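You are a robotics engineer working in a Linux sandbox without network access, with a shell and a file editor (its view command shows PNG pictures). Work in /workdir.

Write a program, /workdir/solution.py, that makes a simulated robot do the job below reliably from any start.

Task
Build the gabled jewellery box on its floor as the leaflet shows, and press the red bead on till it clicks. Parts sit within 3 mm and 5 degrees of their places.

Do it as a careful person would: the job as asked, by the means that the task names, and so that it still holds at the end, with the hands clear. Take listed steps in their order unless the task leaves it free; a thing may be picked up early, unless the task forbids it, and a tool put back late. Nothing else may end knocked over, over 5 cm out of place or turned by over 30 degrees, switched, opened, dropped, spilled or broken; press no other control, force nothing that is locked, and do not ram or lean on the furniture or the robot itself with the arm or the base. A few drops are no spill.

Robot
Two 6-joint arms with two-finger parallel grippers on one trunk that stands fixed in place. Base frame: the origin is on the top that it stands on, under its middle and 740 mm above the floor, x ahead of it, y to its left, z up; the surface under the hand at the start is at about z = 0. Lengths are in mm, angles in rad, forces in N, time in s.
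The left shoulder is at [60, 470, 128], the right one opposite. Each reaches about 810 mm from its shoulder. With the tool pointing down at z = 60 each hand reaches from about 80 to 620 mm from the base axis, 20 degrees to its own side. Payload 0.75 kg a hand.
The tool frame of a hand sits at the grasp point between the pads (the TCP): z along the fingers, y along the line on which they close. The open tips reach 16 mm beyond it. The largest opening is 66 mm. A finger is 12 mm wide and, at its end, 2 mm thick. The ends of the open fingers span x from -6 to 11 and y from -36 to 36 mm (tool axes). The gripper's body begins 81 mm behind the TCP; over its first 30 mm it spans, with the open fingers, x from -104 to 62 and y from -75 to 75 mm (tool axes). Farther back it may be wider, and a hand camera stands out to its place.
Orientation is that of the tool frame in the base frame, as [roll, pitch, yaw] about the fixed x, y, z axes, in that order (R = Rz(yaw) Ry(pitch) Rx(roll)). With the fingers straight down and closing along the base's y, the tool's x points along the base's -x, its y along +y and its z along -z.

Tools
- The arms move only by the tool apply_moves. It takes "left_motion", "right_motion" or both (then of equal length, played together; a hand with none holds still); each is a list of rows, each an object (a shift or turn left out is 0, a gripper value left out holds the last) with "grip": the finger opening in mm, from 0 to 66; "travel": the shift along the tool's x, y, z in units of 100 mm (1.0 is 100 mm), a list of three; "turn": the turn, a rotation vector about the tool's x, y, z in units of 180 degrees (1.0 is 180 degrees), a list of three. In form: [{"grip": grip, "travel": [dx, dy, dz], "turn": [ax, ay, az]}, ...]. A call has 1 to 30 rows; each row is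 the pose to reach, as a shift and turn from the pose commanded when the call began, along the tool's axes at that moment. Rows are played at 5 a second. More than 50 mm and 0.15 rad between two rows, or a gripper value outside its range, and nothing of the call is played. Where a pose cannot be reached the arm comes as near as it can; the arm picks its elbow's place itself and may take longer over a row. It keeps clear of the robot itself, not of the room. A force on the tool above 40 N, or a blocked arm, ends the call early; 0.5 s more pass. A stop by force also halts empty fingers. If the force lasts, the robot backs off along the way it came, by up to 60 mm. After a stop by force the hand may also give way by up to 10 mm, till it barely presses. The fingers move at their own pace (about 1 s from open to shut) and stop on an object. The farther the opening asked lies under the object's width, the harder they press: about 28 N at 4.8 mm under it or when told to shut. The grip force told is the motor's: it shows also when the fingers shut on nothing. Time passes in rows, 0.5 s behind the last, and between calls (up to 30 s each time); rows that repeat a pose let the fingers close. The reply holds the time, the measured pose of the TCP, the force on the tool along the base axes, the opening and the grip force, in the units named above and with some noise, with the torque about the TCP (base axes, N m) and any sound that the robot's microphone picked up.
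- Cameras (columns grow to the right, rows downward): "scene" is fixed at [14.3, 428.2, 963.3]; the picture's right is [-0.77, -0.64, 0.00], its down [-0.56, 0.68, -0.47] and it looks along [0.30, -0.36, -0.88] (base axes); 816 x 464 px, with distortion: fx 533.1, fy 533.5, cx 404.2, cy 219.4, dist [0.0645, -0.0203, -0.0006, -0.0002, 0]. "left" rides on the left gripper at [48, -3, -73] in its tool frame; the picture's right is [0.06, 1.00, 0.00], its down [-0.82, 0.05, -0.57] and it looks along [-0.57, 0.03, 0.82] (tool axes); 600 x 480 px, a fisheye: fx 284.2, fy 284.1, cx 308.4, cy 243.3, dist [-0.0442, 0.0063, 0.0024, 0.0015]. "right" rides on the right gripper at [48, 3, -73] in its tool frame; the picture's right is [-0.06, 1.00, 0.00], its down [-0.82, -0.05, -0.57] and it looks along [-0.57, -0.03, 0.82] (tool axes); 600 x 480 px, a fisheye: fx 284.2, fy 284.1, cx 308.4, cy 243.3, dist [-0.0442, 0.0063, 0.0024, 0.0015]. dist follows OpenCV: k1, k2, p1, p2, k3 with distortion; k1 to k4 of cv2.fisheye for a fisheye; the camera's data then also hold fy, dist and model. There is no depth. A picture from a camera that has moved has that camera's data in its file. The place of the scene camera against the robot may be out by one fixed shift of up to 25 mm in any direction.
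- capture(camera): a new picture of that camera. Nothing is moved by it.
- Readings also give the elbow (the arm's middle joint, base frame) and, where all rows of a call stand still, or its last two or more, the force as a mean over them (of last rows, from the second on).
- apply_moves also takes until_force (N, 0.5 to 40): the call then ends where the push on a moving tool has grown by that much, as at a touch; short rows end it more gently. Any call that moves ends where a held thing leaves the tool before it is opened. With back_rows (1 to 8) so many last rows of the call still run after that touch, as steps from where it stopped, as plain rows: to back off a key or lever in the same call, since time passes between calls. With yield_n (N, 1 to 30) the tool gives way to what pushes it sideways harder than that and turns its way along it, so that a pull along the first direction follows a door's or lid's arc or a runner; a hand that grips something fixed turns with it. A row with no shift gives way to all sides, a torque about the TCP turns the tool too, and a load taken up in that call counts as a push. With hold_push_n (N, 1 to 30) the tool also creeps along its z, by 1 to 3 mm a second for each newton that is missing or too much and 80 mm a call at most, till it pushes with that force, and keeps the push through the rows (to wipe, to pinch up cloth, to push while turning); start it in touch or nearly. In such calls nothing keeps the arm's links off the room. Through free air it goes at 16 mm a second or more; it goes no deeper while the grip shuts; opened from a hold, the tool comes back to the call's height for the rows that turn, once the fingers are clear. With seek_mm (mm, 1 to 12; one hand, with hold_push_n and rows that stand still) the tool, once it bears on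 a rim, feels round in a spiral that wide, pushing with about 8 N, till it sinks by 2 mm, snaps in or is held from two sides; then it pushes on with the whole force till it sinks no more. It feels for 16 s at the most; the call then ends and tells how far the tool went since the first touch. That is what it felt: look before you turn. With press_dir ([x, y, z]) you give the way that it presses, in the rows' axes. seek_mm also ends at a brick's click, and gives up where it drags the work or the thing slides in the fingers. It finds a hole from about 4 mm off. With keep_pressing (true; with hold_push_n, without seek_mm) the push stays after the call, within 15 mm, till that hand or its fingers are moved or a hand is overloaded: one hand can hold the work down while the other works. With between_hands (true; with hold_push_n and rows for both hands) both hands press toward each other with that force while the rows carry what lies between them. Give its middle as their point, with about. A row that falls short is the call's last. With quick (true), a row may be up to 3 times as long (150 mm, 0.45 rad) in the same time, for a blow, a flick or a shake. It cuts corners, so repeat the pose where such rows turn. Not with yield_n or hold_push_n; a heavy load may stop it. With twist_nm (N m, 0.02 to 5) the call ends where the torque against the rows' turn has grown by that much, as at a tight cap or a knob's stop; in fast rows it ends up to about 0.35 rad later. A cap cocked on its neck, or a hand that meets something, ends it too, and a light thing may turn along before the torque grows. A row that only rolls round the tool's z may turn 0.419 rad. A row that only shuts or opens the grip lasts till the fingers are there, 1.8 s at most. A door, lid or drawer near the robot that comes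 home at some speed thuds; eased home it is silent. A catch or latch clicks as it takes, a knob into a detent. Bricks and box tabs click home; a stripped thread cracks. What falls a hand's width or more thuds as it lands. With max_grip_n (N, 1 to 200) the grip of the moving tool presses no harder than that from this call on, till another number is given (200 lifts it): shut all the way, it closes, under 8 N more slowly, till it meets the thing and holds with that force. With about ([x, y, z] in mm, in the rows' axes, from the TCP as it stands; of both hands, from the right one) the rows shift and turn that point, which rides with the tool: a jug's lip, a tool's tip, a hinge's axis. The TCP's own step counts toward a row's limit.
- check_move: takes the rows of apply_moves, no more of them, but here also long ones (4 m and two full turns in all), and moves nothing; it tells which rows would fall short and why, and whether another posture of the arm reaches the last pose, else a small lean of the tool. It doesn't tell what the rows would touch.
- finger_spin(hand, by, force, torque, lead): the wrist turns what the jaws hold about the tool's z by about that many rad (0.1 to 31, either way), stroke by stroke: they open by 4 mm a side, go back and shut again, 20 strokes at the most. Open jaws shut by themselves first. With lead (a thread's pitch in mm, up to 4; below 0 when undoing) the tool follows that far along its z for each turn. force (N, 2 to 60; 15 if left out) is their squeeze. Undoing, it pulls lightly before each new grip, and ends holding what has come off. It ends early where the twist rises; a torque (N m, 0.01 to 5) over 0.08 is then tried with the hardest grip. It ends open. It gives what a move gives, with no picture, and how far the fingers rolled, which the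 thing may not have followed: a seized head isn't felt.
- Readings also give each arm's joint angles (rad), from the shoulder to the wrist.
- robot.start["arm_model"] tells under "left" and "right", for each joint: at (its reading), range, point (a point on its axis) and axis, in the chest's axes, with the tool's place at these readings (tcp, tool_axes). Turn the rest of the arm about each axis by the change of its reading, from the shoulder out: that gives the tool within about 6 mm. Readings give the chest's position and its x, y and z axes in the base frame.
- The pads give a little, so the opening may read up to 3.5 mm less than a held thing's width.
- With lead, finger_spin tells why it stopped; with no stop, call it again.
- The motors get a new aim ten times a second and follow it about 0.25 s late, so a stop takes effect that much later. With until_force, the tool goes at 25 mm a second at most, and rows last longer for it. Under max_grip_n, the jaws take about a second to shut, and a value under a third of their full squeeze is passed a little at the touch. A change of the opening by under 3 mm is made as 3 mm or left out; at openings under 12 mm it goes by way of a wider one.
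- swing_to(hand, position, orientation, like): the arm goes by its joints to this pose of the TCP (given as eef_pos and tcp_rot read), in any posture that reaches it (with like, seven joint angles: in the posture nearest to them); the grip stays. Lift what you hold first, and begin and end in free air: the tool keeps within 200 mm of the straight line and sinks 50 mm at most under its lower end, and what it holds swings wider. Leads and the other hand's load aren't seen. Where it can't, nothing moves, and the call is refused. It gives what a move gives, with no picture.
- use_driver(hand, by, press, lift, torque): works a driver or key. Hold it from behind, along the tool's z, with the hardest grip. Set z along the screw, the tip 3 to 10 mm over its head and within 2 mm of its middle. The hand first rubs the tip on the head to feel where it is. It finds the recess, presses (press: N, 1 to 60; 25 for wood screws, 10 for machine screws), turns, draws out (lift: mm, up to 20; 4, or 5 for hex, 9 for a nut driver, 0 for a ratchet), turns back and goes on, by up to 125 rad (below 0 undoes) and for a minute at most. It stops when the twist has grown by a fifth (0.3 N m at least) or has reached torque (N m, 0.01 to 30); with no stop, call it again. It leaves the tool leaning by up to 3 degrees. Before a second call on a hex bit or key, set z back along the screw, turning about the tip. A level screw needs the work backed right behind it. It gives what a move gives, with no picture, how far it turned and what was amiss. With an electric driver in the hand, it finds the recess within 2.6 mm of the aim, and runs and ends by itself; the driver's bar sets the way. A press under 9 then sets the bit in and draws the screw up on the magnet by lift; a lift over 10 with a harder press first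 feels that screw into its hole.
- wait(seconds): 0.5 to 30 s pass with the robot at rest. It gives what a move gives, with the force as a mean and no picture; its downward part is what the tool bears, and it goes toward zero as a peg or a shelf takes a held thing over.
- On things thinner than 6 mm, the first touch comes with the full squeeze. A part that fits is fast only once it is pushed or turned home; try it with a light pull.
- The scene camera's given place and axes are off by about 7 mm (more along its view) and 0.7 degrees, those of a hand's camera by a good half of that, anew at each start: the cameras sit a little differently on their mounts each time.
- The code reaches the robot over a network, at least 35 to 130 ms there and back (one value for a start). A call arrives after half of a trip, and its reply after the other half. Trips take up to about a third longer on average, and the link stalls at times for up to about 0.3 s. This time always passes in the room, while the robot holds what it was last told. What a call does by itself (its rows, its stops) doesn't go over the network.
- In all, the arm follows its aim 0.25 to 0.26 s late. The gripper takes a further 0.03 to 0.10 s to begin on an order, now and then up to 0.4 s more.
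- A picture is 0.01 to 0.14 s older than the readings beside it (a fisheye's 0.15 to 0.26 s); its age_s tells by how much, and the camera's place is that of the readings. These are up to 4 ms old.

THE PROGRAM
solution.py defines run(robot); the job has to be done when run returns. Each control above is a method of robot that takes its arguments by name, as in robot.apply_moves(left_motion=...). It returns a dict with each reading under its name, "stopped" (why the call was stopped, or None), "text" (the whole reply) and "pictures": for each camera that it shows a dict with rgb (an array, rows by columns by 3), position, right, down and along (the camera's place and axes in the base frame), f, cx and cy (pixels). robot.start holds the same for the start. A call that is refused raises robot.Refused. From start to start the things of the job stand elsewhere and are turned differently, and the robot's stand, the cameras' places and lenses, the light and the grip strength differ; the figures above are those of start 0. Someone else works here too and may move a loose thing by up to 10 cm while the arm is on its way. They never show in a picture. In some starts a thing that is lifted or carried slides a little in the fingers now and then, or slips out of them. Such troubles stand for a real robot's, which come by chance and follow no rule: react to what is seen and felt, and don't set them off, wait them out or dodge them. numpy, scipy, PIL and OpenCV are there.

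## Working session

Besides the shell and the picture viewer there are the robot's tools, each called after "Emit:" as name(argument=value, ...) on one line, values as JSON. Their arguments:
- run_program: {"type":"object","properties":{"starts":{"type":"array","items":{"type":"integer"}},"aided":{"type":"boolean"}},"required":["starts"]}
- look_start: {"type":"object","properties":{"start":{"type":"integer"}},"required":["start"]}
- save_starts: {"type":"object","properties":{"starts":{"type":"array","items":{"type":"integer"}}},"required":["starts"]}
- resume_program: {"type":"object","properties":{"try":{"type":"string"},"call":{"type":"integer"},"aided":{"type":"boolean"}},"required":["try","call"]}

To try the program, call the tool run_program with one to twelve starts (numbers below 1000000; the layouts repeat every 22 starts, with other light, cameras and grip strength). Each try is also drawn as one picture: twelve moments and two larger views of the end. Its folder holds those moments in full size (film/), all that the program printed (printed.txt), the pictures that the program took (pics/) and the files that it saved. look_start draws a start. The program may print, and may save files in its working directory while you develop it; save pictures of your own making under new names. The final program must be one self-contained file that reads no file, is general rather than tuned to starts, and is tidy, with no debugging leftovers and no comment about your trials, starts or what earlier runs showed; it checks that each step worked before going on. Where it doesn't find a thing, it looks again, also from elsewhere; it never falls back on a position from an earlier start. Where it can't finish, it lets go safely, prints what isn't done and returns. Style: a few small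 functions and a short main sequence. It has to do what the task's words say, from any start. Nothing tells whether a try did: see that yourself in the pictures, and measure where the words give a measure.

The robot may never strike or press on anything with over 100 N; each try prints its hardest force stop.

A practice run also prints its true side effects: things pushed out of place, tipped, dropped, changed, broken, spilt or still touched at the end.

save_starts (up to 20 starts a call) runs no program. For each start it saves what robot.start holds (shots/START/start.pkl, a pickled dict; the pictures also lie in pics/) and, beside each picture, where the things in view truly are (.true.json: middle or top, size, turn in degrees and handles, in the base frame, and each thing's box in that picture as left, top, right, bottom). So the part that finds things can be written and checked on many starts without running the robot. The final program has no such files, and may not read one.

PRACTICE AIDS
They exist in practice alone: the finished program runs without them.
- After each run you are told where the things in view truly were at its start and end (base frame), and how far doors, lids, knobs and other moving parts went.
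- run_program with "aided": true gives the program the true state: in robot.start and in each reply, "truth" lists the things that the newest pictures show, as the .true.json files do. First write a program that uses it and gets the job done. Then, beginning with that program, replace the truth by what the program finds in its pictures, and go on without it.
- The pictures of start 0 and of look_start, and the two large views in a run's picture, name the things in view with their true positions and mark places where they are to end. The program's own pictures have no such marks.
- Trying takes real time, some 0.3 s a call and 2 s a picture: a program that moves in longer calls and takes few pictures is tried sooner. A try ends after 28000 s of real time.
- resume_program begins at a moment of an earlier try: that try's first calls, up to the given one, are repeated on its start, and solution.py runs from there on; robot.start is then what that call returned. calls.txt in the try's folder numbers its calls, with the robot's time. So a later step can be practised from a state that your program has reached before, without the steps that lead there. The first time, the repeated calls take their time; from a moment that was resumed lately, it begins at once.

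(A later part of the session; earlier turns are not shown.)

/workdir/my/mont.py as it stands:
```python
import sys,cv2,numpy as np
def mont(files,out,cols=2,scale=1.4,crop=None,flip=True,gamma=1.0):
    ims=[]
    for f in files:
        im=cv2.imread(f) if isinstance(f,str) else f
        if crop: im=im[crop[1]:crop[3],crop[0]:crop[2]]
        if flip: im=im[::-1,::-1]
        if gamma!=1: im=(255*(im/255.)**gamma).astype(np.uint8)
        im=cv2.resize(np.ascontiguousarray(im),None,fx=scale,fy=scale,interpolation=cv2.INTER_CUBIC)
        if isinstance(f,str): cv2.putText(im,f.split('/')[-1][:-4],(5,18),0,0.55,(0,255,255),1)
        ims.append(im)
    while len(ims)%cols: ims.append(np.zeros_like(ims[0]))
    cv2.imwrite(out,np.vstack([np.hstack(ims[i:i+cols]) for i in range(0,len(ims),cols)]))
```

View /workdir/my/a.png

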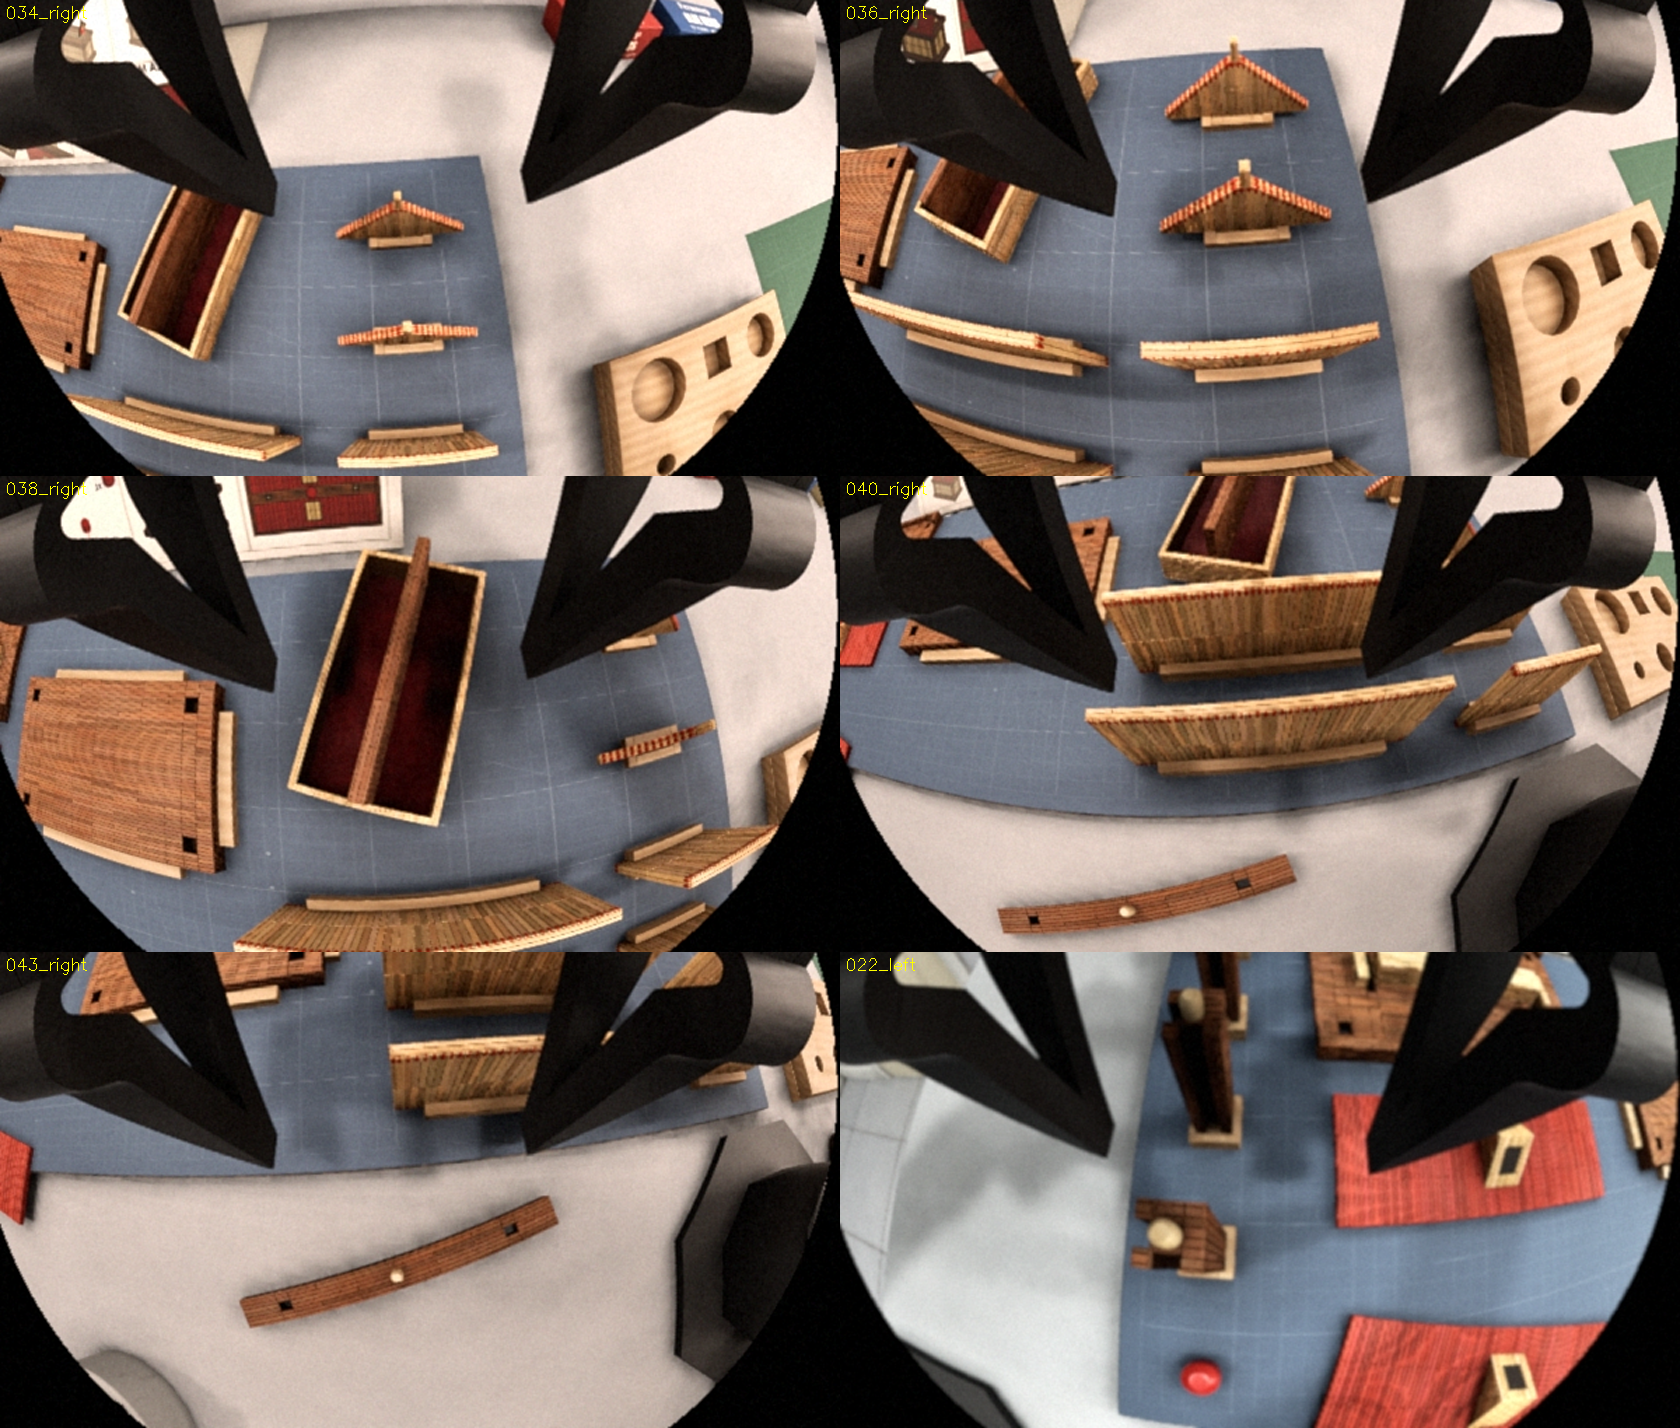

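```bash
cd /workdir; python3 - <<'EOF'
import pickle,cv2,numpy as np
for s in range(20):
    d=pickle.load(open(f'shots/{s}/start.pkl','rb'))
    o=[]
    for c in ['left','right']:
        P=d['pictures'][c]
        g=cv2.cvtColor(P['rgb'],cv2.COLOR_RGB2GRAY).astype(float)
        w=[]
        for y in range(230,290,3):
            r=g[y-1:y+2,185:240].mean(0); dd=np.diff(r); i=dd.argmax()
            w.append((r[min(i+6,len(r)-1)]-r[max(i-5,0)])/dd[i])
        o.append((round(np.median(w),2),P['f'],P['cx'],P['cy'],int(np.percentile(g,90))))
    print(s,o)
m=d['arm_model']['left']
P=np.array(m['point']);print(np.linalg.norm(np.diff(P,axis=0),axis=1),np.linalg.norm(P[5]-m['tcp']))
EOF
```

```text
0 [(np.float64(3.6), 284.2, 308.4, 243.3, 198), (np.float64(2.35), 284.2, 308.4, 243.3, 234)]
1 [(np.float64(2.84), 284.2, 308.4, 243.3, 157), (np.float64(2.92), 284.2, 308.4, 243.3, 181)]
2 [(np.float64(3.05), 284.2, 308.4, 243.3, 150), (np.float64(1.98), 284.2, 308.4, 243.3, 225)]
3 [(np.float64(3.22), 284.2, 308.4, 243.3, 193), (np.float64(2.15), 284.2, 308.4, 243.3, 252)]
4 [(np.float64(2.17), 284.2, 308.4, 243.3, 185), (np.float64(2.01), 284.2, 308.4, 243.3, 193)]
5 [(np.float64(2.33), 284.2, 308.4, 243.3, 194), (np.float64(2.49), 284.2, 308.4, 243.3, 212)]
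6 [(np.float64(1.88), 284.2, 308.4, 243.3, 221), (np.float64(2.32), 284.2, 308.4, 243.3, 241)]
7 [(np.float64(4.19), 284.2, 308.4, 243.3, 202), (np.float64(1.88), 284.2, 308.4, 243.3, 207)]
8 [(np.float64(2.9), 284.2, 308.4, 243.3, 185), (np.float64(2.91), 284.2, 308.4, 243.3, 195)]
9 [(np.float64(2.38), 284.2, 308.4, 243.3, 182), (np.float64(1.9), 284.2, 308.4, 243.3, 229)]
10 [(np.float64(3.28), 284.2, 308.4, 243.3, 191), (np.float64(2.14), 284.2, 308.4, 243.3, 249)]
11 [(np.float64(2.36), 284.2, 308.4, 243.3, 216), (np.float64(2.13), 284.2, 308.4, 243.3, 250)]
12 [(np.float64(2.29), 284.2, 308.4, 243.3, 158), (np.float64(2.46), 284.2, 308.4, 243.3, 176)]
13 [(np.float64(1.96), 284.2, 308.4, 243.3, 179), (np.float64(2.21), 284.2, 308.4, 243.3, 228)]
14 [(np.float64(2.95), 284.2, 308.4, 243.3, 196), (np.float64(3.14), 284.2, 308.4, 243.3, 243)]
15 [(np.float64(2.35), 284.2, 308.4, 243.3, 178), (np.float64(2.51), 284.2, 308.4, 243.3, 177)]
16 [(np.float64(2.11), 284.2, 308.4, 243.3, 190), (np.float64(2.75), 284.2, 308.4, 243.3, 216)]
17 [(np.float64(1.84), 284.2, 308.4, 243.3, 199), (np.float64(3.15), 284.2, 308.4, 243.3, 226)]
18 [(np.float64(3.07), 284.2, 308.4, 243.3, 172), (np.float64(2.53), 284.2, 308.4, 243.3, 194)]
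19 [(np.float64(1.99), 284.2, 308.4, 243.3, 230), (np.float64(2.48), 284.2, 308.4, 243.3, 240)]
[ 48.           0.         305.84368557 200.07193706  99.98149829
 104.72029412] 199.73730247502593
```

```bash
cd /workdir; cat > my/head1.py <<'EOF'
import numpy as np, pickle
from scipy.spatial.transform import Rotation as Rot

def pose(R=np.eye(3), p=(0, 0, 0)):
    T = np.eye(4); T[:3, :3] = R; T[:3, 3] = p; return T
def rot(axis, deg): return Rot.from_euler(axis, deg, degrees=True).as_matrix()
def rpy(v): return Rot.from_euler('xyz', v).as_matrix()
def logR(R): return Rot.from_matrix(R).as_rotvec()
def expR(w): return Rot.from_rotvec(w).as_matrix()
inv = np.linalg.inv
DOWN = np.diag([-1., 1., -1.])
def down(yaw=0, pitch=0, roll=0):
    return rot('z', yaw) @ rot('y', -pitch) @ rot('x', roll) @ DOWN
J = [0, 1, 3, 4, 5, 6]

class Kin:
    def __init__(s, start, side):
        m = start['arm_model'][side]
        s.at = np.array(m['at'])[J]; s.range = np.array(m['range'])[J]
        s.pt = np.array(m['point'])[J] + [0, 0, 128.]
        s.ax = np.array(m['axis'])[J]; s.ax /= np.linalg.norm(s.ax, axis=1)[:, None]
        s.T0 = pose(Rot.from_matrix(np.array(m['tool_axes']).T).as_matrix(), np.array(m['tcp']) + [0, 0, 128.])
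    def fk(s, q, jac=False):
        T = np.eye(4); ax = []; pt = []
        for a, p, d in zip(s.ax, s.pt, q - s.at):
            ax.append(T[:3, :3] @ a); pt.append(T[:3, :3] @ p + T[:3, 3])
            R = expR(a * d); T = T @ pose(R, p - R @ p)
        T = T @ s.T0
        if not jac: return T
        ax = np.array(ax); pt = np.array(pt)
        return T, np.vstack([np.cross(ax, T[:3, 3] - pt).T, ax.T])
    def ik(s, Tg, q):
        q = q.copy()
        for _ in range(60):
            T, Jm = s.fk(q, True)
            e = np.r_[Tg[:3, 3] - T[:3, 3], 200 * logR(Tg[:3, :3] @ T[:3, :3].T)]
            if np.linalg.norm(e) < 0.01: return q
            Jm[3:] *= 200
            dq = np.linalg.solve(Jm.T @ Jm + 10 * np.eye(6), Jm.T @ e)
            q = np.clip(q + dq * min(1, 0.3 / np.abs(dq).max()), s.range[:, 0], s.range[:, 1])
        return None

class Arm:
    def __init__(s, robot, side):
        s.robot, s.side = robot, side
        s.kin = Kin(robot.start, side); s.read(robot.start); s.cmd = s.T.copy(); s.qc = s.q.copy()
    def read(s, r):
        s.q = np.array(r[s.side + '_joint angles'])[J]
        s.T = pose(rpy(r[s.side + '_tcp_rot']), r[s.side + '_eef_pos'])
        s.F = np.array(r[s.side + '_wrist_force']); s.gap = r[s.side + '_finger_gap']; s.r = r
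        return r
    def swing(s, T):
        q = s.kin.ik(T, s.q)
        r = s.read(s.robot.swing_to(hand=s.side, position=list(T[:3, 3]), orientation=list(Rot.from_matrix(T[:3, :3]).as_euler('xyz')), like=list(np.insert(q, 2, 0))))
        s.cmd = T.copy(); s.qc = q
        return r
    def play(s, Ts, grip=None, **kw):
        for k in range(0, len(Ts), 30):
            rows = []
            for T in Ts[k:k + 30]:
                D = inv(s.cmd) @ T
                rows.append(dict(travel=list(D[:3, 3] / 100), turn=list(logR(D[:3, :3]) / np.pi)))
                if grip is not None: rows[-1]['grip'] = grip
            r = s.read(s.robot.apply_moves(**{s.side + '_motion': rows}, **kw))
            s.cmd = T.copy()
            if 'out of reach' in r['text'] or r['stopped']: print('!!', r['stopped'], [l for l in r['text'].split('\n') if 'reach' in l])
        q = s.kin.ik(s.cmd, s.q)
        if q is not None: s.qc = q
        return r
    def line(s, A, B, step=35):
        d = B[:3, 3] - A[:3, 3]; w = logR(B[:3, :3] @ A[:3, :3].T)
        n = int(max(1, np.ceil(np.linalg.norm(d) / step), np.ceil(np.linalg.norm(w) / 0.13)))
        return [pose(expR(w * i / n) @ A[:3, :3], A[:3, 3] + d * i / n) for i in range(1, n + 1)]
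    def go(s, *Ts, grip=None, step=35, **kw):
        path = []; A = s.cmd
        for T in Ts: path += s.line(A, T, step); A = T
        return s.play(path, grip, **kw)
EOF
cat my/head1.py > solution.py; cat >> solution.py <<'EOF'

def run(robot):
    L, Rr = Arm(robot, 'left'), Arm(robot, 'right')
    log = []
    def view(a, p, R, tag, up=0):
        T = pose(R, p)
        if a.kin.ik(T, a.q) is None: print('no ik', tag, p); return
        if up:
            A = a.cmd.copy(); A[2, 3] = max(A[2, 3], up); B = T.copy(); B[2, 3] = max(B[2, 3], up)
            a.go(A, B, T, T)
        else: a.go(T, T)
        r = robot.capture(camera=a.side)
        log.append(dict(tag=tag, side=a.side, pic=r['pictures'][a.side], q=a.q, qc=a.qc, T=a.T, cmd=a.cmd, F=a.F, truth=r['truth']))
        print(tag, (a.T[:3, 3] - T[:3, 3]).round(1), np.degrees(a.q - a.qc).round(2), a.F)
    L.swing(pose(down(), [300, 300, 220])); Rr.swing(pose(down(), [300, -300, 220]))
    print(L.r['text'])
    for x in (434, 376, 318, 260):
        view(L, [x + 40, 312, 135], down(0), 'post')
    view(L, [260, 312, 135], down(0), 'post')
    view(L, [215, 312, 70], down(0, 20), 'post', 140)
    view(L, [290, 350, 90], down(-90, 30), 'post', 150)
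    view(L, [400, 350, 90], down(-90, 30), 'post')
    view(L, [230, 360, 50], down(-70, 30), 'post')
    view(L, [290, 280, 90], down(90, 0), 'post', 150)
    view(L, [400, 280, 90], down(90, 0), 'post')
    view(L, [440, 170, 110], down(0, 0), 'frame', 150)
    view(L, [440, 120, 70], down(0, 0), 'frame')
    view(L, [440, 220, 70], down(0, 0), 'frame')
    view(L, [380, 170, 70], down(0, 25), 'frame')
    view(L, [412, 220, 80], down(-90, 10), 'frame')
    view(L, [412, 140, 80], down(-90, 0), 'frame')
    view(L, [303, 170, 70], down(-90, 10), 'panel')
    view(L, [260, 170, 65], down(-90, 35), 'panel')
    view(L, [303, 170, 70], down(0, 0), 'panel')
    view(L, [260, 170, 70], down(0, 0), 'panel')
    view(L, [112, 123, 45], down(-70, 10), 'bead')
    view(L, [350, 30, 60], down(-45, 0), 'floor')
    view(L, [300, 300, 220], down(), 'home', 200)
    view(Rr, [390, -50, 130], down(0, 0), 'floor', 200)
    view(Rr, [350, -50, 130], down(0, 0), 'floor')
    view(Rr, [350, -20, 130], down(90, 0), 'floor')
    view(Rr, [350, -100, 60], down(45, 0), 'floor')
    view(Rr, [300, -50, 50], down(0, 25), 'floor')
    view(Rr, [140, -35, 70], down(80, 0), 'beam')
    view(Rr, [170, -35, 70], down(20, 0), 'beam')
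    view(Rr, [440, -275, 120], down(0, 0), 'insert', 150)
    view(Rr, [380, -275, 110], down(0, 25), 'insert')
    view(Rr, [416, -300, 110], down(90, 15), 'insert')
    view(Rr, [310, -422, 110], down(0, 25), 'gable', 150)
    view(Rr, [380, -422, 105], down(0, 10), 'gable')
    view(Rr, [370, -450, 100], down(90, 10), 'gable')
    view(Rr, [240, -422, 125], down(0, 0), 'wall', 150)
    view(Rr, [240, -275, 125], down(0, 0), 'wall', 150)
    view(Rr, [240, -330, 125], down(90, 0), 'wall', 150)
    pickle.dump(log, open('log.pkl', 'wb'))
EOF
```

```text
(no output)
```

Emit:
run_program(starts=[13], aided=true)

```text
start 13: the program ran to its end; ended at 105 s after 82 calls; force stops 0; side effects: none; picture: runs/005_start13/film.png
truly, at the start (base frame, mm): grooved post middle [434.0, 312.0, 60.0], turned -90.0 degrees; grooved post middle [376.0, 312.0, 60.0], turned -90.0 degrees; grooved post middle [318.0, 312.0, 60.0], turned -90.0 degrees; grooved post middle [260.0, 312.0, 60.0], turned -90.0 degrees; long wall middle [264.0, -275.0, 50.0], turned -90.0 degrees; short wall middle [264.0, -422.0, 50.0], turned -90.0 degrees; long wall middle [206.0, -275.0, 50.0], turned -90.0 degrees; short wall middle [206.0, -422.0, 50.0], turned -90.0 degrees; ring insert middle [416.0, -275.0, 38.0], turned -90.0 degrees; eaves frame middle [412.0, 170.0, 24.0], turned -90.0 degrees; pointed gable middle [334.0, -422.0, 45.0], turned -90.0 degrees; pointed gable middle [409.0, -422.0, 45.0], turned -90.0 degrees; roof panel middle [303.0, 170.0, 25.0], turned -90.0 degrees; roof panel middle [215.0, 170.0, 25.0], turned -90.0 degrees; ridge beam middle [140.0, -35.0, 11.0], turned 76.0 degrees; ridge bead middle [112.0, 123.0, 8.0], turned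 -144.0 degrees
truly, at the end (base frame, mm): grooved post middle [434.0, 312.0, 60.0], turned -90.0 degrees; grooved post middle [376.0, 312.0, 60.0], turned -90.0 degrees; grooved post middle [318.0, 312.0, 60.0], turned -90.0 degrees; grooved post middle [260.0, 312.0, 60.0], turned -90.0 degrees; long wall middle [264.0, -275.0, 50.0], turned -90.0 degrees; short wall middle [264.0, -422.0, 50.0], turned -90.0 degrees; long wall middle [206.0, -275.0, 50.0], turned -90.0 degrees; short wall middle [206.0, -422.0, 50.0], turned -90.0 degrees; ring insert middle [416.0, -275.0, 38.0], turned -90.0 degrees; eaves frame middle [412.0, 170.0, 24.0], turned -90.0 degrees; pointed gable middle [334.0, -422.0, 45.0], turned -90.0 degrees; pointed gable middle [409.0, -422.0, 45.0], turned -90.0 degrees; roof panel middle [298.0, 174.0, 25.0], turned -86.0 degrees; roof panel middle [205.0, 154.0, 25.0], turned -89.0 degrees; ridge beam middle [140.0, -35.0, 11.0], turned 76.0 degrees; ridge bead middle [112.0, 123.0, 8.0], turned -144.0 degrees
3 -0.2]
post [ 0.   0.7 -1.2] [ 0.02  0.63 -0.23 -0.44  0.02 -0.07] [ 4.7 -0.2  0.2]
post [-0.9  0.6 -0.3] [ 0.17  0.01  0.06 -0.22  0.15 -0.27] [ 0.6 -0.6  2.8]
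post [-6.5  1.4 -6.9] [ 0.33  0.22  1.2  -0.16 -0.06  0.17] [-5.6  2.3 -0.8]
frame [ 0.1  1.8 -5. ] [-0.18  0.35  0.41  0.08 -0.27 -0.02] [ 0.9 -0.9  2.5]
frame [-4.7  5.  -9.9] [-0.01  0.32  1.51  0.08 -0.13 -0.36] [-6.1  7.1  1. ]
frame [ -2.3  -0.4 -15.2] [ 0.18  2.02 -0.15  0.08 -0.06  0.3 ] [ 6.8 -5.  -0.1]
frame [ -0.9   1.7 -11.8] [-0.17  1.67 -0.22  0.34  0.25 -0.35] [ 5.2 -5.2 -1.4]
frame [-5.8  2.2 -8.7] [ 0.22  0.41  1.05 -0.11  0.    0.47] [-7.   4.4 -0.5]
frame [-2.8  5.5 -9.8] [-0.36  0.42  1.26  0.2  -0.32 -0.62] [-6.1  5.4 -0.3]
panel [ 0.5  3.7 -8.1] [-0.31  1.22 -0.06 -0.23  0.43 -0.13] [ 4.2 -4.3 -1.7]
panel [-3.  -0.2 -6.5] [ 0.47  1.    0.01 -0.42 -0.14  0.82] [ 3.4 -4.5 -0.8]
panel [-4.9  3.9 -6.8] [ 0.24  0.35  0.96  0.07 -0.06 -0.44] [-4.3  4.7 -0.4]
panel [ 0.5  0.6 -9.8] [-0.2   1.78 -0.35  0.12  0.05 -0.31] [ 3.6 -5.3 -1.2]
bead [ 1.4  2.3 -4.8] [-0.33  0.89 -0.23  0.27  0.49 -0.22] [ 0.6 -4.1 -0.4]
floor [-3.   3.7 -9.1] [-0.    0.68  0.73  0.1   0.17 -0.56] [-4.9  8.4  0.2]
home [ 1.3 -4.3 -5.5] [ 0.51  1.54 -0.45 -0.03  0.14  0.04] [ 4.8 -2.9  1.9]
floor [  0.1  -1.9 -19.7] [-0.16  2.16 -0.11  0.08  0.3  -0.57] [ 8.3 10.4  0.2]
floor [  0.5  -2.3 -18.1] [-0.25  1.96  0.13  0.07  0.25 -0.72] [6.1 8.8 0.5]
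floor [ -0.4  -3.4 -10. ] [-0.08  0.71  0.76 -0.09  0.24  0.53] [-5.8 -9.1 -2.2]
floor [ -4.6   2.6 -12. ] [ 0.57  1.48 -0.14  0.11 -0.16 -0.27] [4.8 7.4 1.3]
floor [-0.2 -4.2 -4.8] [-0.28 -0.03  0.96  0.03 -0.43 -0.25] [-2.  -4.7  2.9]
beam [ 0.6 -5.6 -7.2] [-0.17  0.36  0.89 -0.12 -0.01  0.58] [-1.2 -6.5 -0.3]
beam [-3.1 -5.7 -7.4] [ 0.29  0.26  1.1  -0.16 -0.04 -0.57] [-0.9 -5.4  0.2]
insert [-2.2  1.  -2.7] [0.22 0.15 0.27 0.09 0.08 0.39] [0.9 0.9 2. ]
insert [-2.  -2.1 -8.7] [-0.14  1.19  0.08  0.31  0.51 -0.12] [ 5.8  3.2 -0.4]
insert [-5.2 -0.3 -7.1] [ 0.29  0.33  0.94 -0.18 -0.14  0.18] [-5.2 -0.1  0.6]
gable [-2.1 -2.5 -0.7] [-0.58 -0.22  0.18  0.29  0.37 -0.76] [ 1.  -1.2  2.3]
gable [-6.4  0.4 -6.4] [ 0.36  0.02  1.14 -0.15 -0.21  0.62] [-4.5  0.3 -1.5]
gable [-6.   2.  -6.3] [ 0.41  0.11  1.2  -0.17 -0.41  0.63] [-5.3 -0.1 -1.1]
wall [-1.2  0.3  0.4] [ 0.2  -0.21 -0.03  0.1   0.38  0.13] [ 0.6 -0.6  2.8]
wall [-0.2 -1.9 -0.2] [-0.19 -0.05  0.04 -0.04  0.34 -0.3 ] [ 0.8 -0.5  1.8]
wall [-2.5  1.8 -0.5] [ 0.79  0.03  0.1  -0.08  0.15  0.87] [-0.2  0.6  2.5]
```

```bash
cd /workdir/my; cat > show.py <<'EOF'
import pickle,cv2,numpy as np
from mont import mont
def show(log,idx,out='a.png',**kw):
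    ims=[]
    for i in idx:
        im=log[i]['pic']['rgb'][::-1,::-1,::-1].copy()
        crop=kw.get('crop')
        if crop: im=im[crop[1]:crop[3],crop[0]:crop[2]].copy()
        cv2.putText(im,f"{i} {log[i]['tag']}",(3,14),0,0.45,(0,255,255),1); ims.append(im)
    kw.pop('crop',None)
    mont(ims,out,flip=False,**kw)
EOF
python3 -c "
from show import *
log=pickle.load(open('../runs/005_start13/log.pkl','rb'))
print([(i,l['tag']) for i,l in enumerate(log)])
show(log,[0,1,2,3,4,5,6,7,8],cols=3,scale=1.6,crop=(130,160,470,480),gamma=0.7)"
```

```text
[(0, 'post'), (1, 'post'), (2, 'post'), (3, 'post'), (4, 'post'), (5, 'post'), (6, 'post'), (7, 'post'), (8, 'post'), (9, 'post'), (10, 'post'), (11, 'frame'), (12, 'frame'), (13, 'frame'), (14, 'frame'), (15, 'frame'), (16, 'frame'), (17, 'panel'), (18, 'panel'), (19, 'panel'), (20, 'panel'), (21, 'bead'), (22, 'floor'), (23, 'home'), (24, 'floor'), (25, 'floor'), (26, 'floor'), (27, 'floor'), (28, 'floor'), (29, 'beam'), (30, 'beam'), (31, 'insert'), (32, 'insert'), (33, 'insert'), (34, 'gable'), (35, 'gable'), (36, 'gable'), (37, 'wall'), (38, 'wall'), (39, 'wall')]
```

View /workdir/my/a.png

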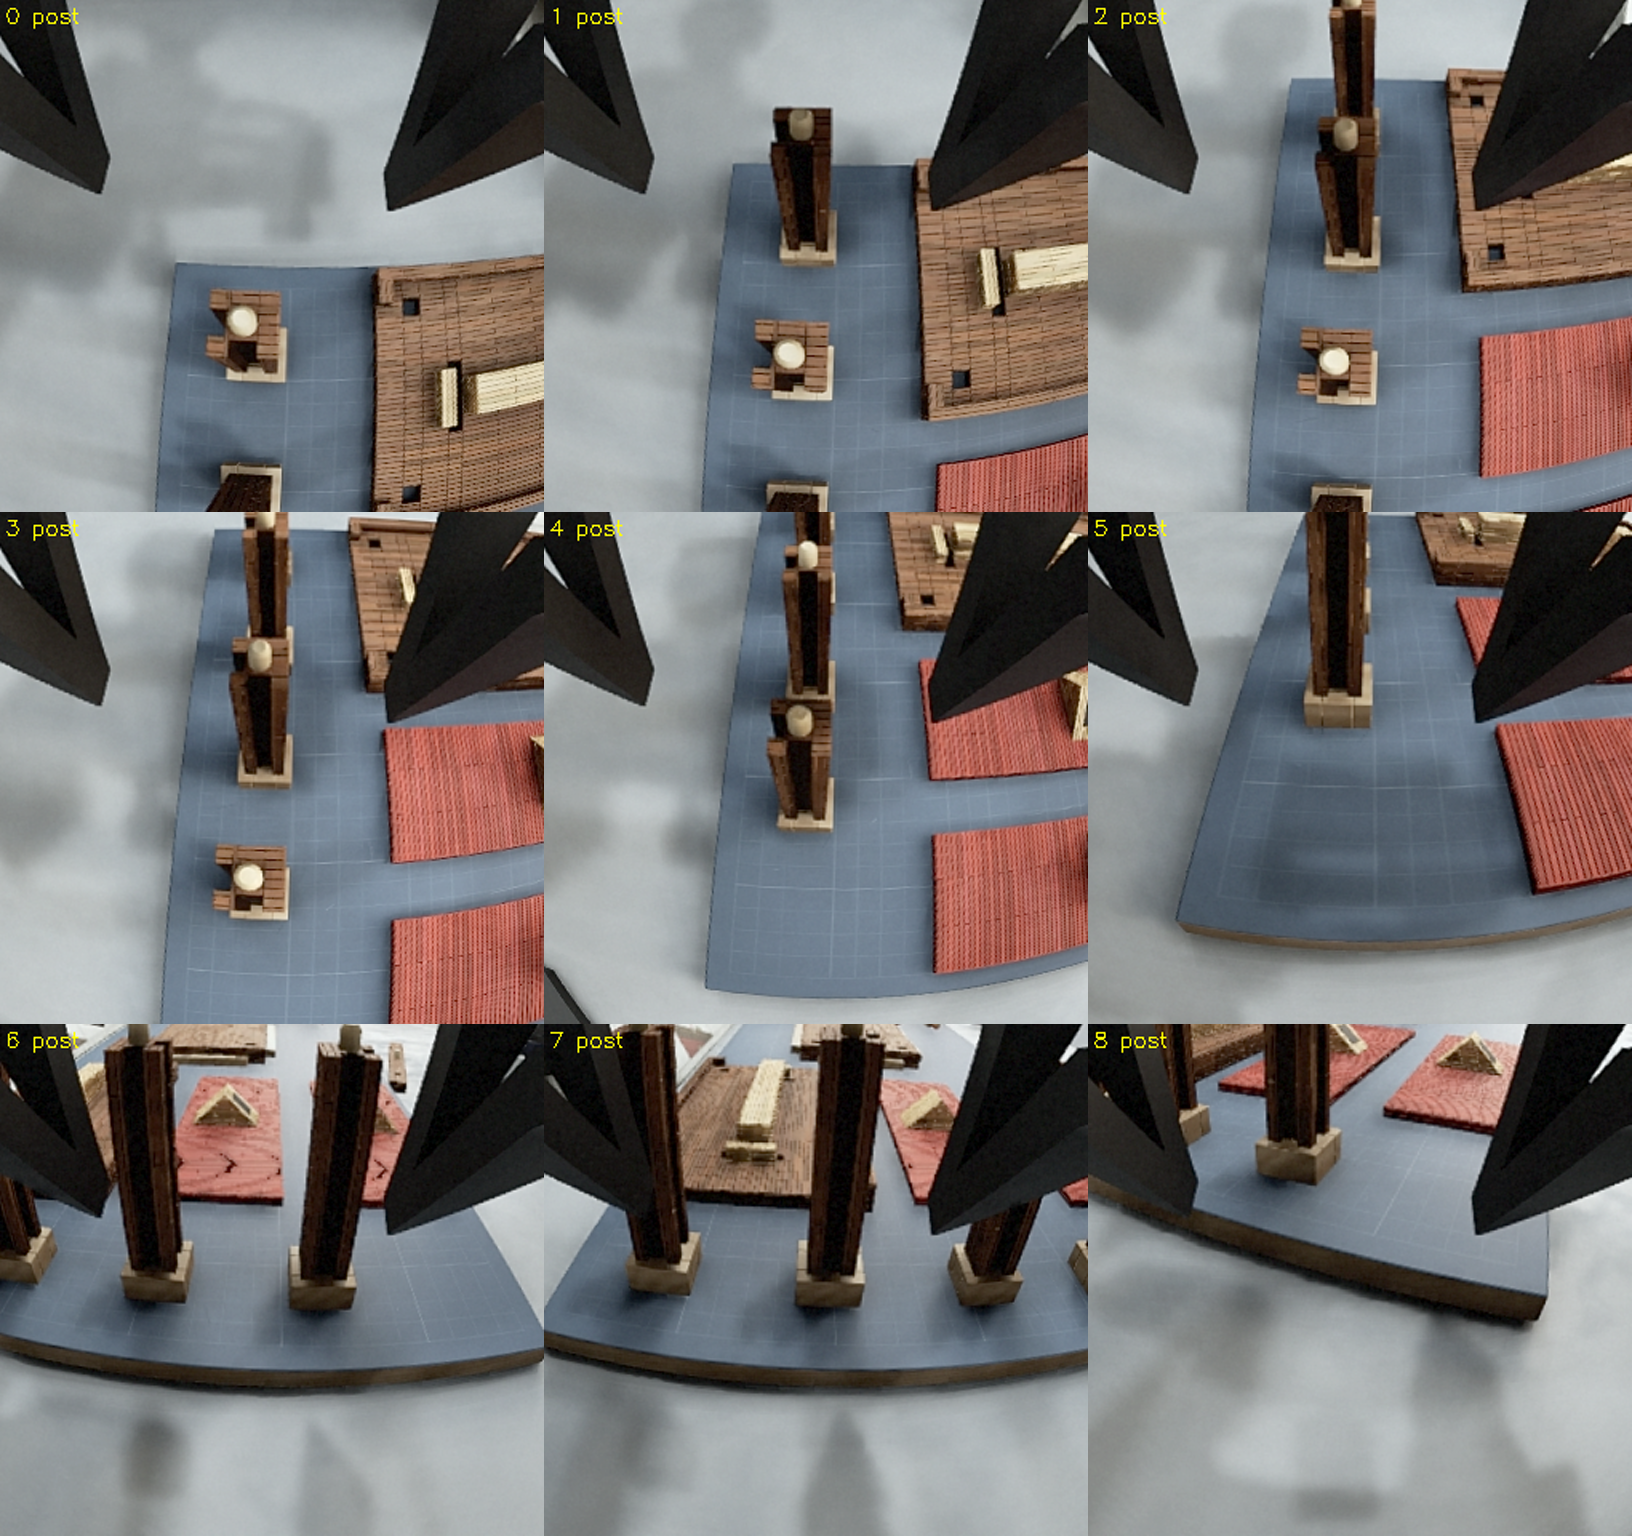

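```bash
cd /workdir/my; python3 -c "
from show import *
log=pickle.load(open('../runs/005_start13/log.pkl','rb'))
show(log,[11,12,14,15,17,19],cols=2,scale=1.5,crop=(30,130,570,450),gamma=0.75)"
```

```text
(no output)
```

View /workdir/my/a.png

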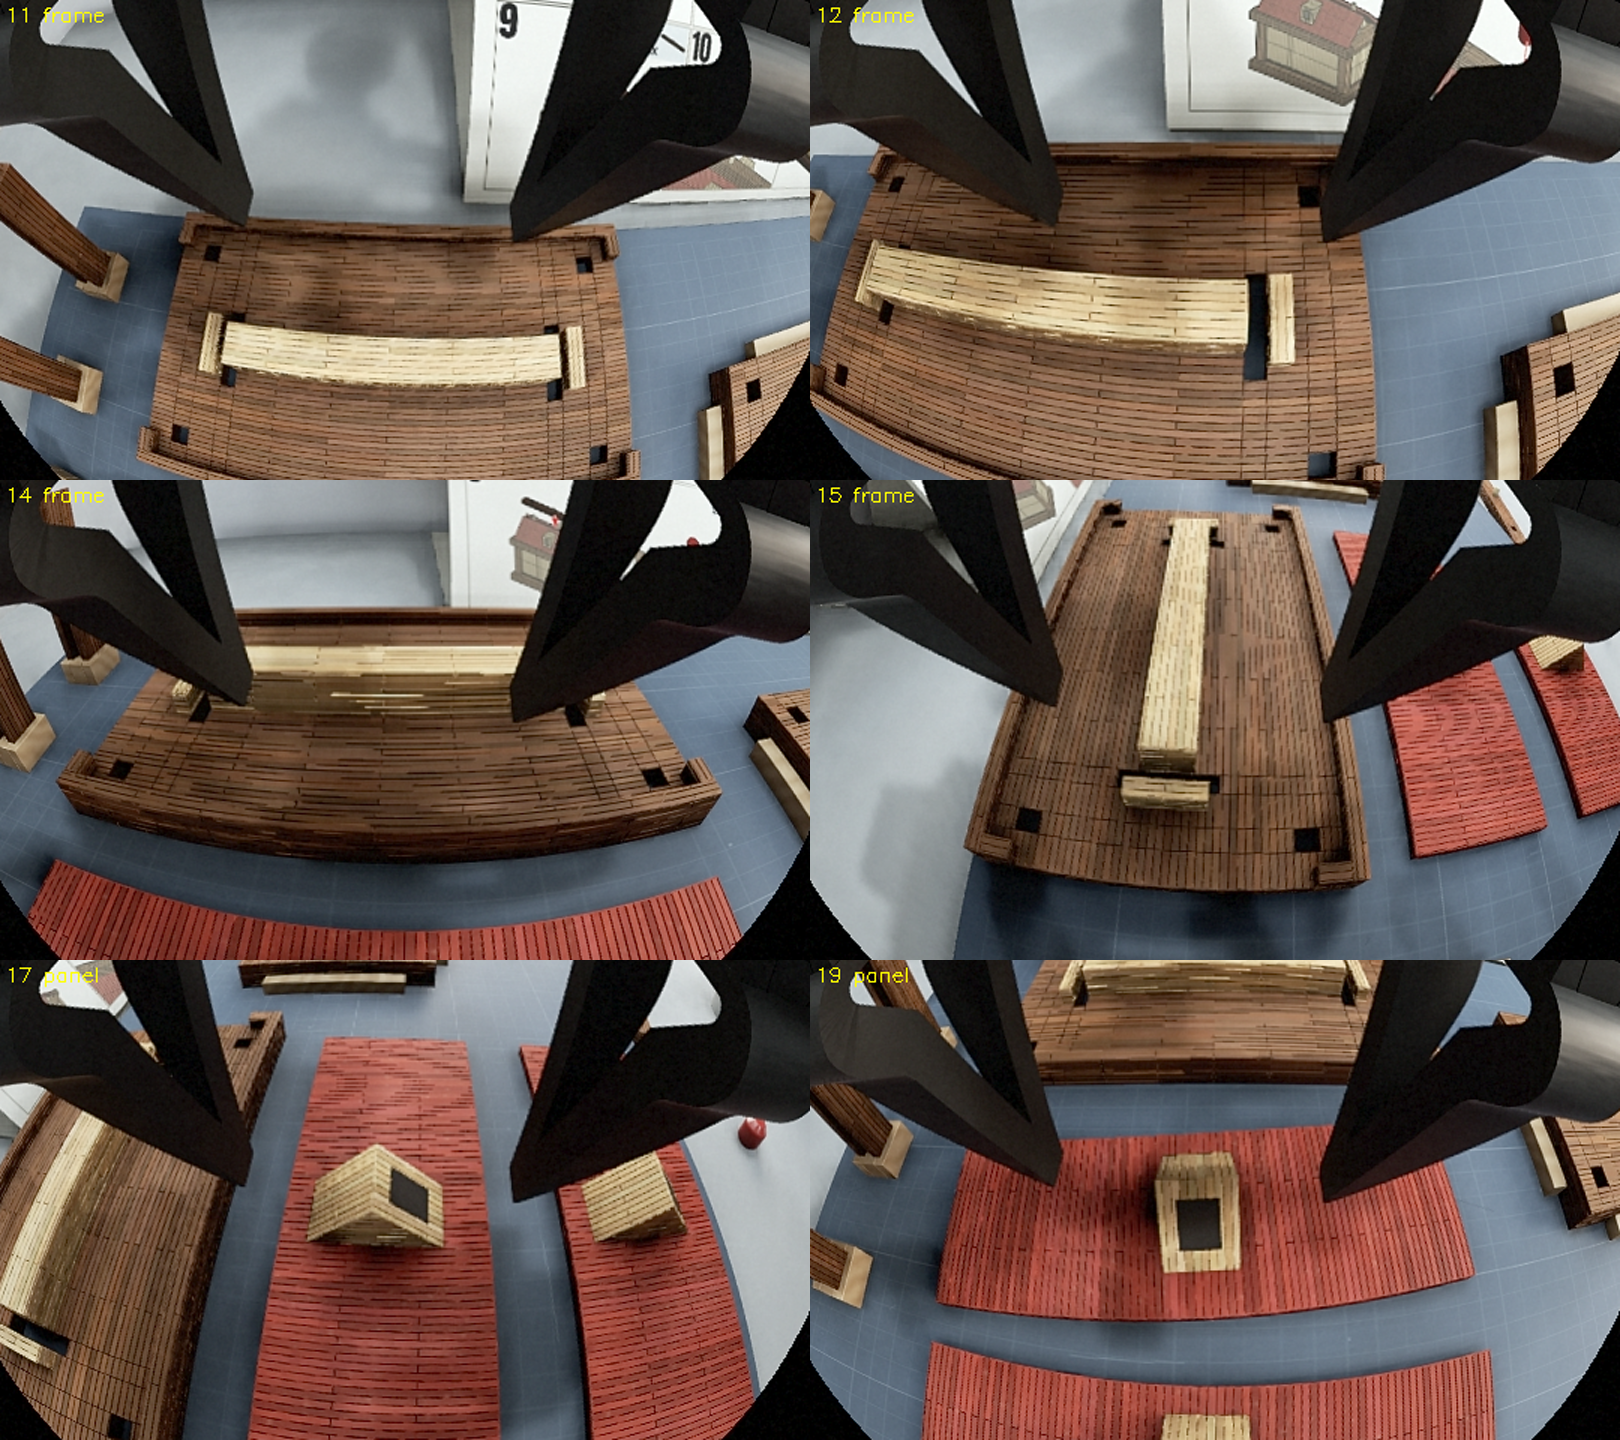

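```bash
cd /workdir/my; python3 -c "
from show import *
log=pickle.load(open('../runs/005_start13/log.pkl','rb'))
show(log,[24,27,30,32,34,36,37,21],cols=2,scale=1.5,crop=(30,130,570,440),gamma=0.8)"
```

```text
(no output)
```

View /workdir/my/a.png

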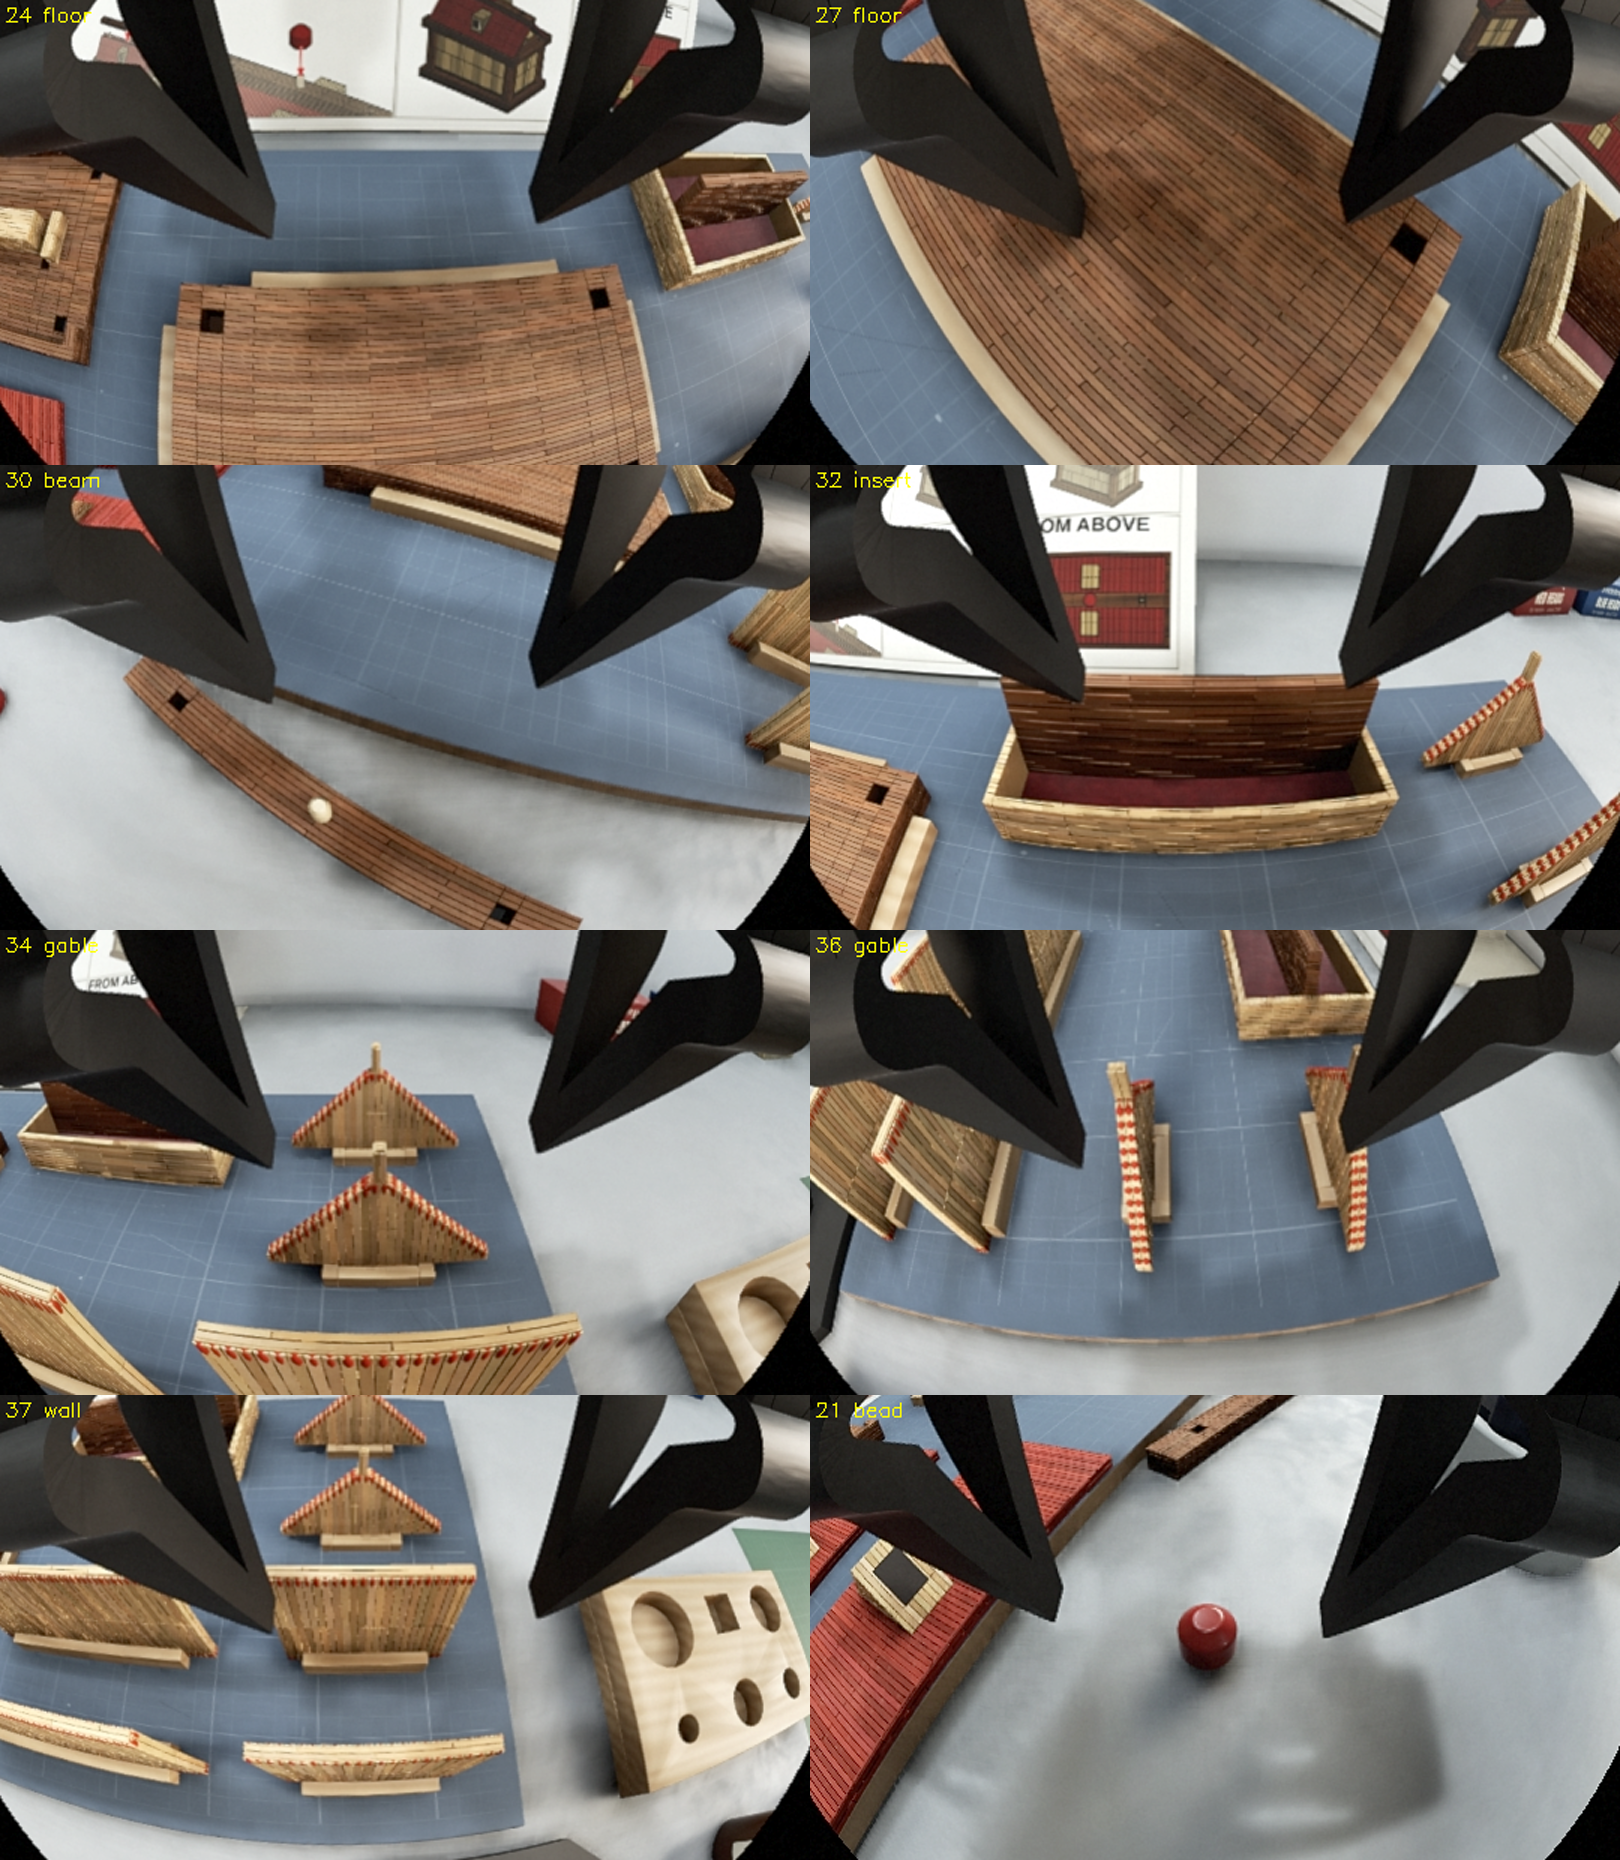

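```bash
cd /workdir
cd my; cat > cam0.py <<'EOF'
import numpy as np, cv2, pickle
exec(open('/workdir/my/head1.py').read())
def campose(P):
    R=np.array([P['right'],P['down'],P['along']]).T
    return pose(Rot.from_matrix(R).as_matrix(),P['position'])
def project(P,X):
    r=np.hypot(X[...,0],X[...,1])+1e-9; th=np.arctan2(r,X[...,2]); k=P['dist']; t2=th*th
    s=th*(1+t2*(k[0]+t2*(k[1]+t2*(k[2]+t2*k[3]))))/r
    return np.stack([P['cx']+P['f']*X[...,0]*s,P['cy']+P['fy']*X[...,1]*s],-1)
def ortho(P,C,x0,x1,y0,y1,z,res,grid=10):
    xs=np.arange(x1,x0,-1/res); ys=np.arange(y1,y0,-1/res)
    X=np.stack([*np.meshgrid(xs,ys,indexing='ij'),np.full((len(xs),len(ys)),z)],-1)
    uv=project(P,(X-C[:3,3])@C[:3,:3]).astype(np.float32)
    im=cv2.remap(P['rgb'][:,:,::-1],uv[...,0],uv[...,1],cv2.INTER_CUBIC).copy()
    if grid:
        for x in range(int(np.ceil(x0/grid))*grid,int(x1),grid):
            v=int(round((x1-x)*res)); cv2.line(im,(0,v),(6,v),(0,255,255)); cv2.putText(im,str(x),(8,v+4),0,0.35,(0,255,255))
        for y in range(int(np.ceil(y0/grid))*grid,int(y1),grid):
            u=int(round((y1-y)*res)); cv2.line(im,(u,0),(u,6),(0,255,255)); cv2.putText(im,str(y),(u-10,18),0,0.35,(0,255,255))
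    return im
EOF
python3 -c "
from cam0 import *
log=pickle.load(open('../runs/005_start13/log.pkl','rb'))
ims=[ortho(log[i]['pic'],campose(log[i]['pic']),130,520,-520,400,12,1.3,50) for i in (23,25,38)]
cv2.imwrite('a.png',np.vstack(ims))"
```

```text
(no output)
```

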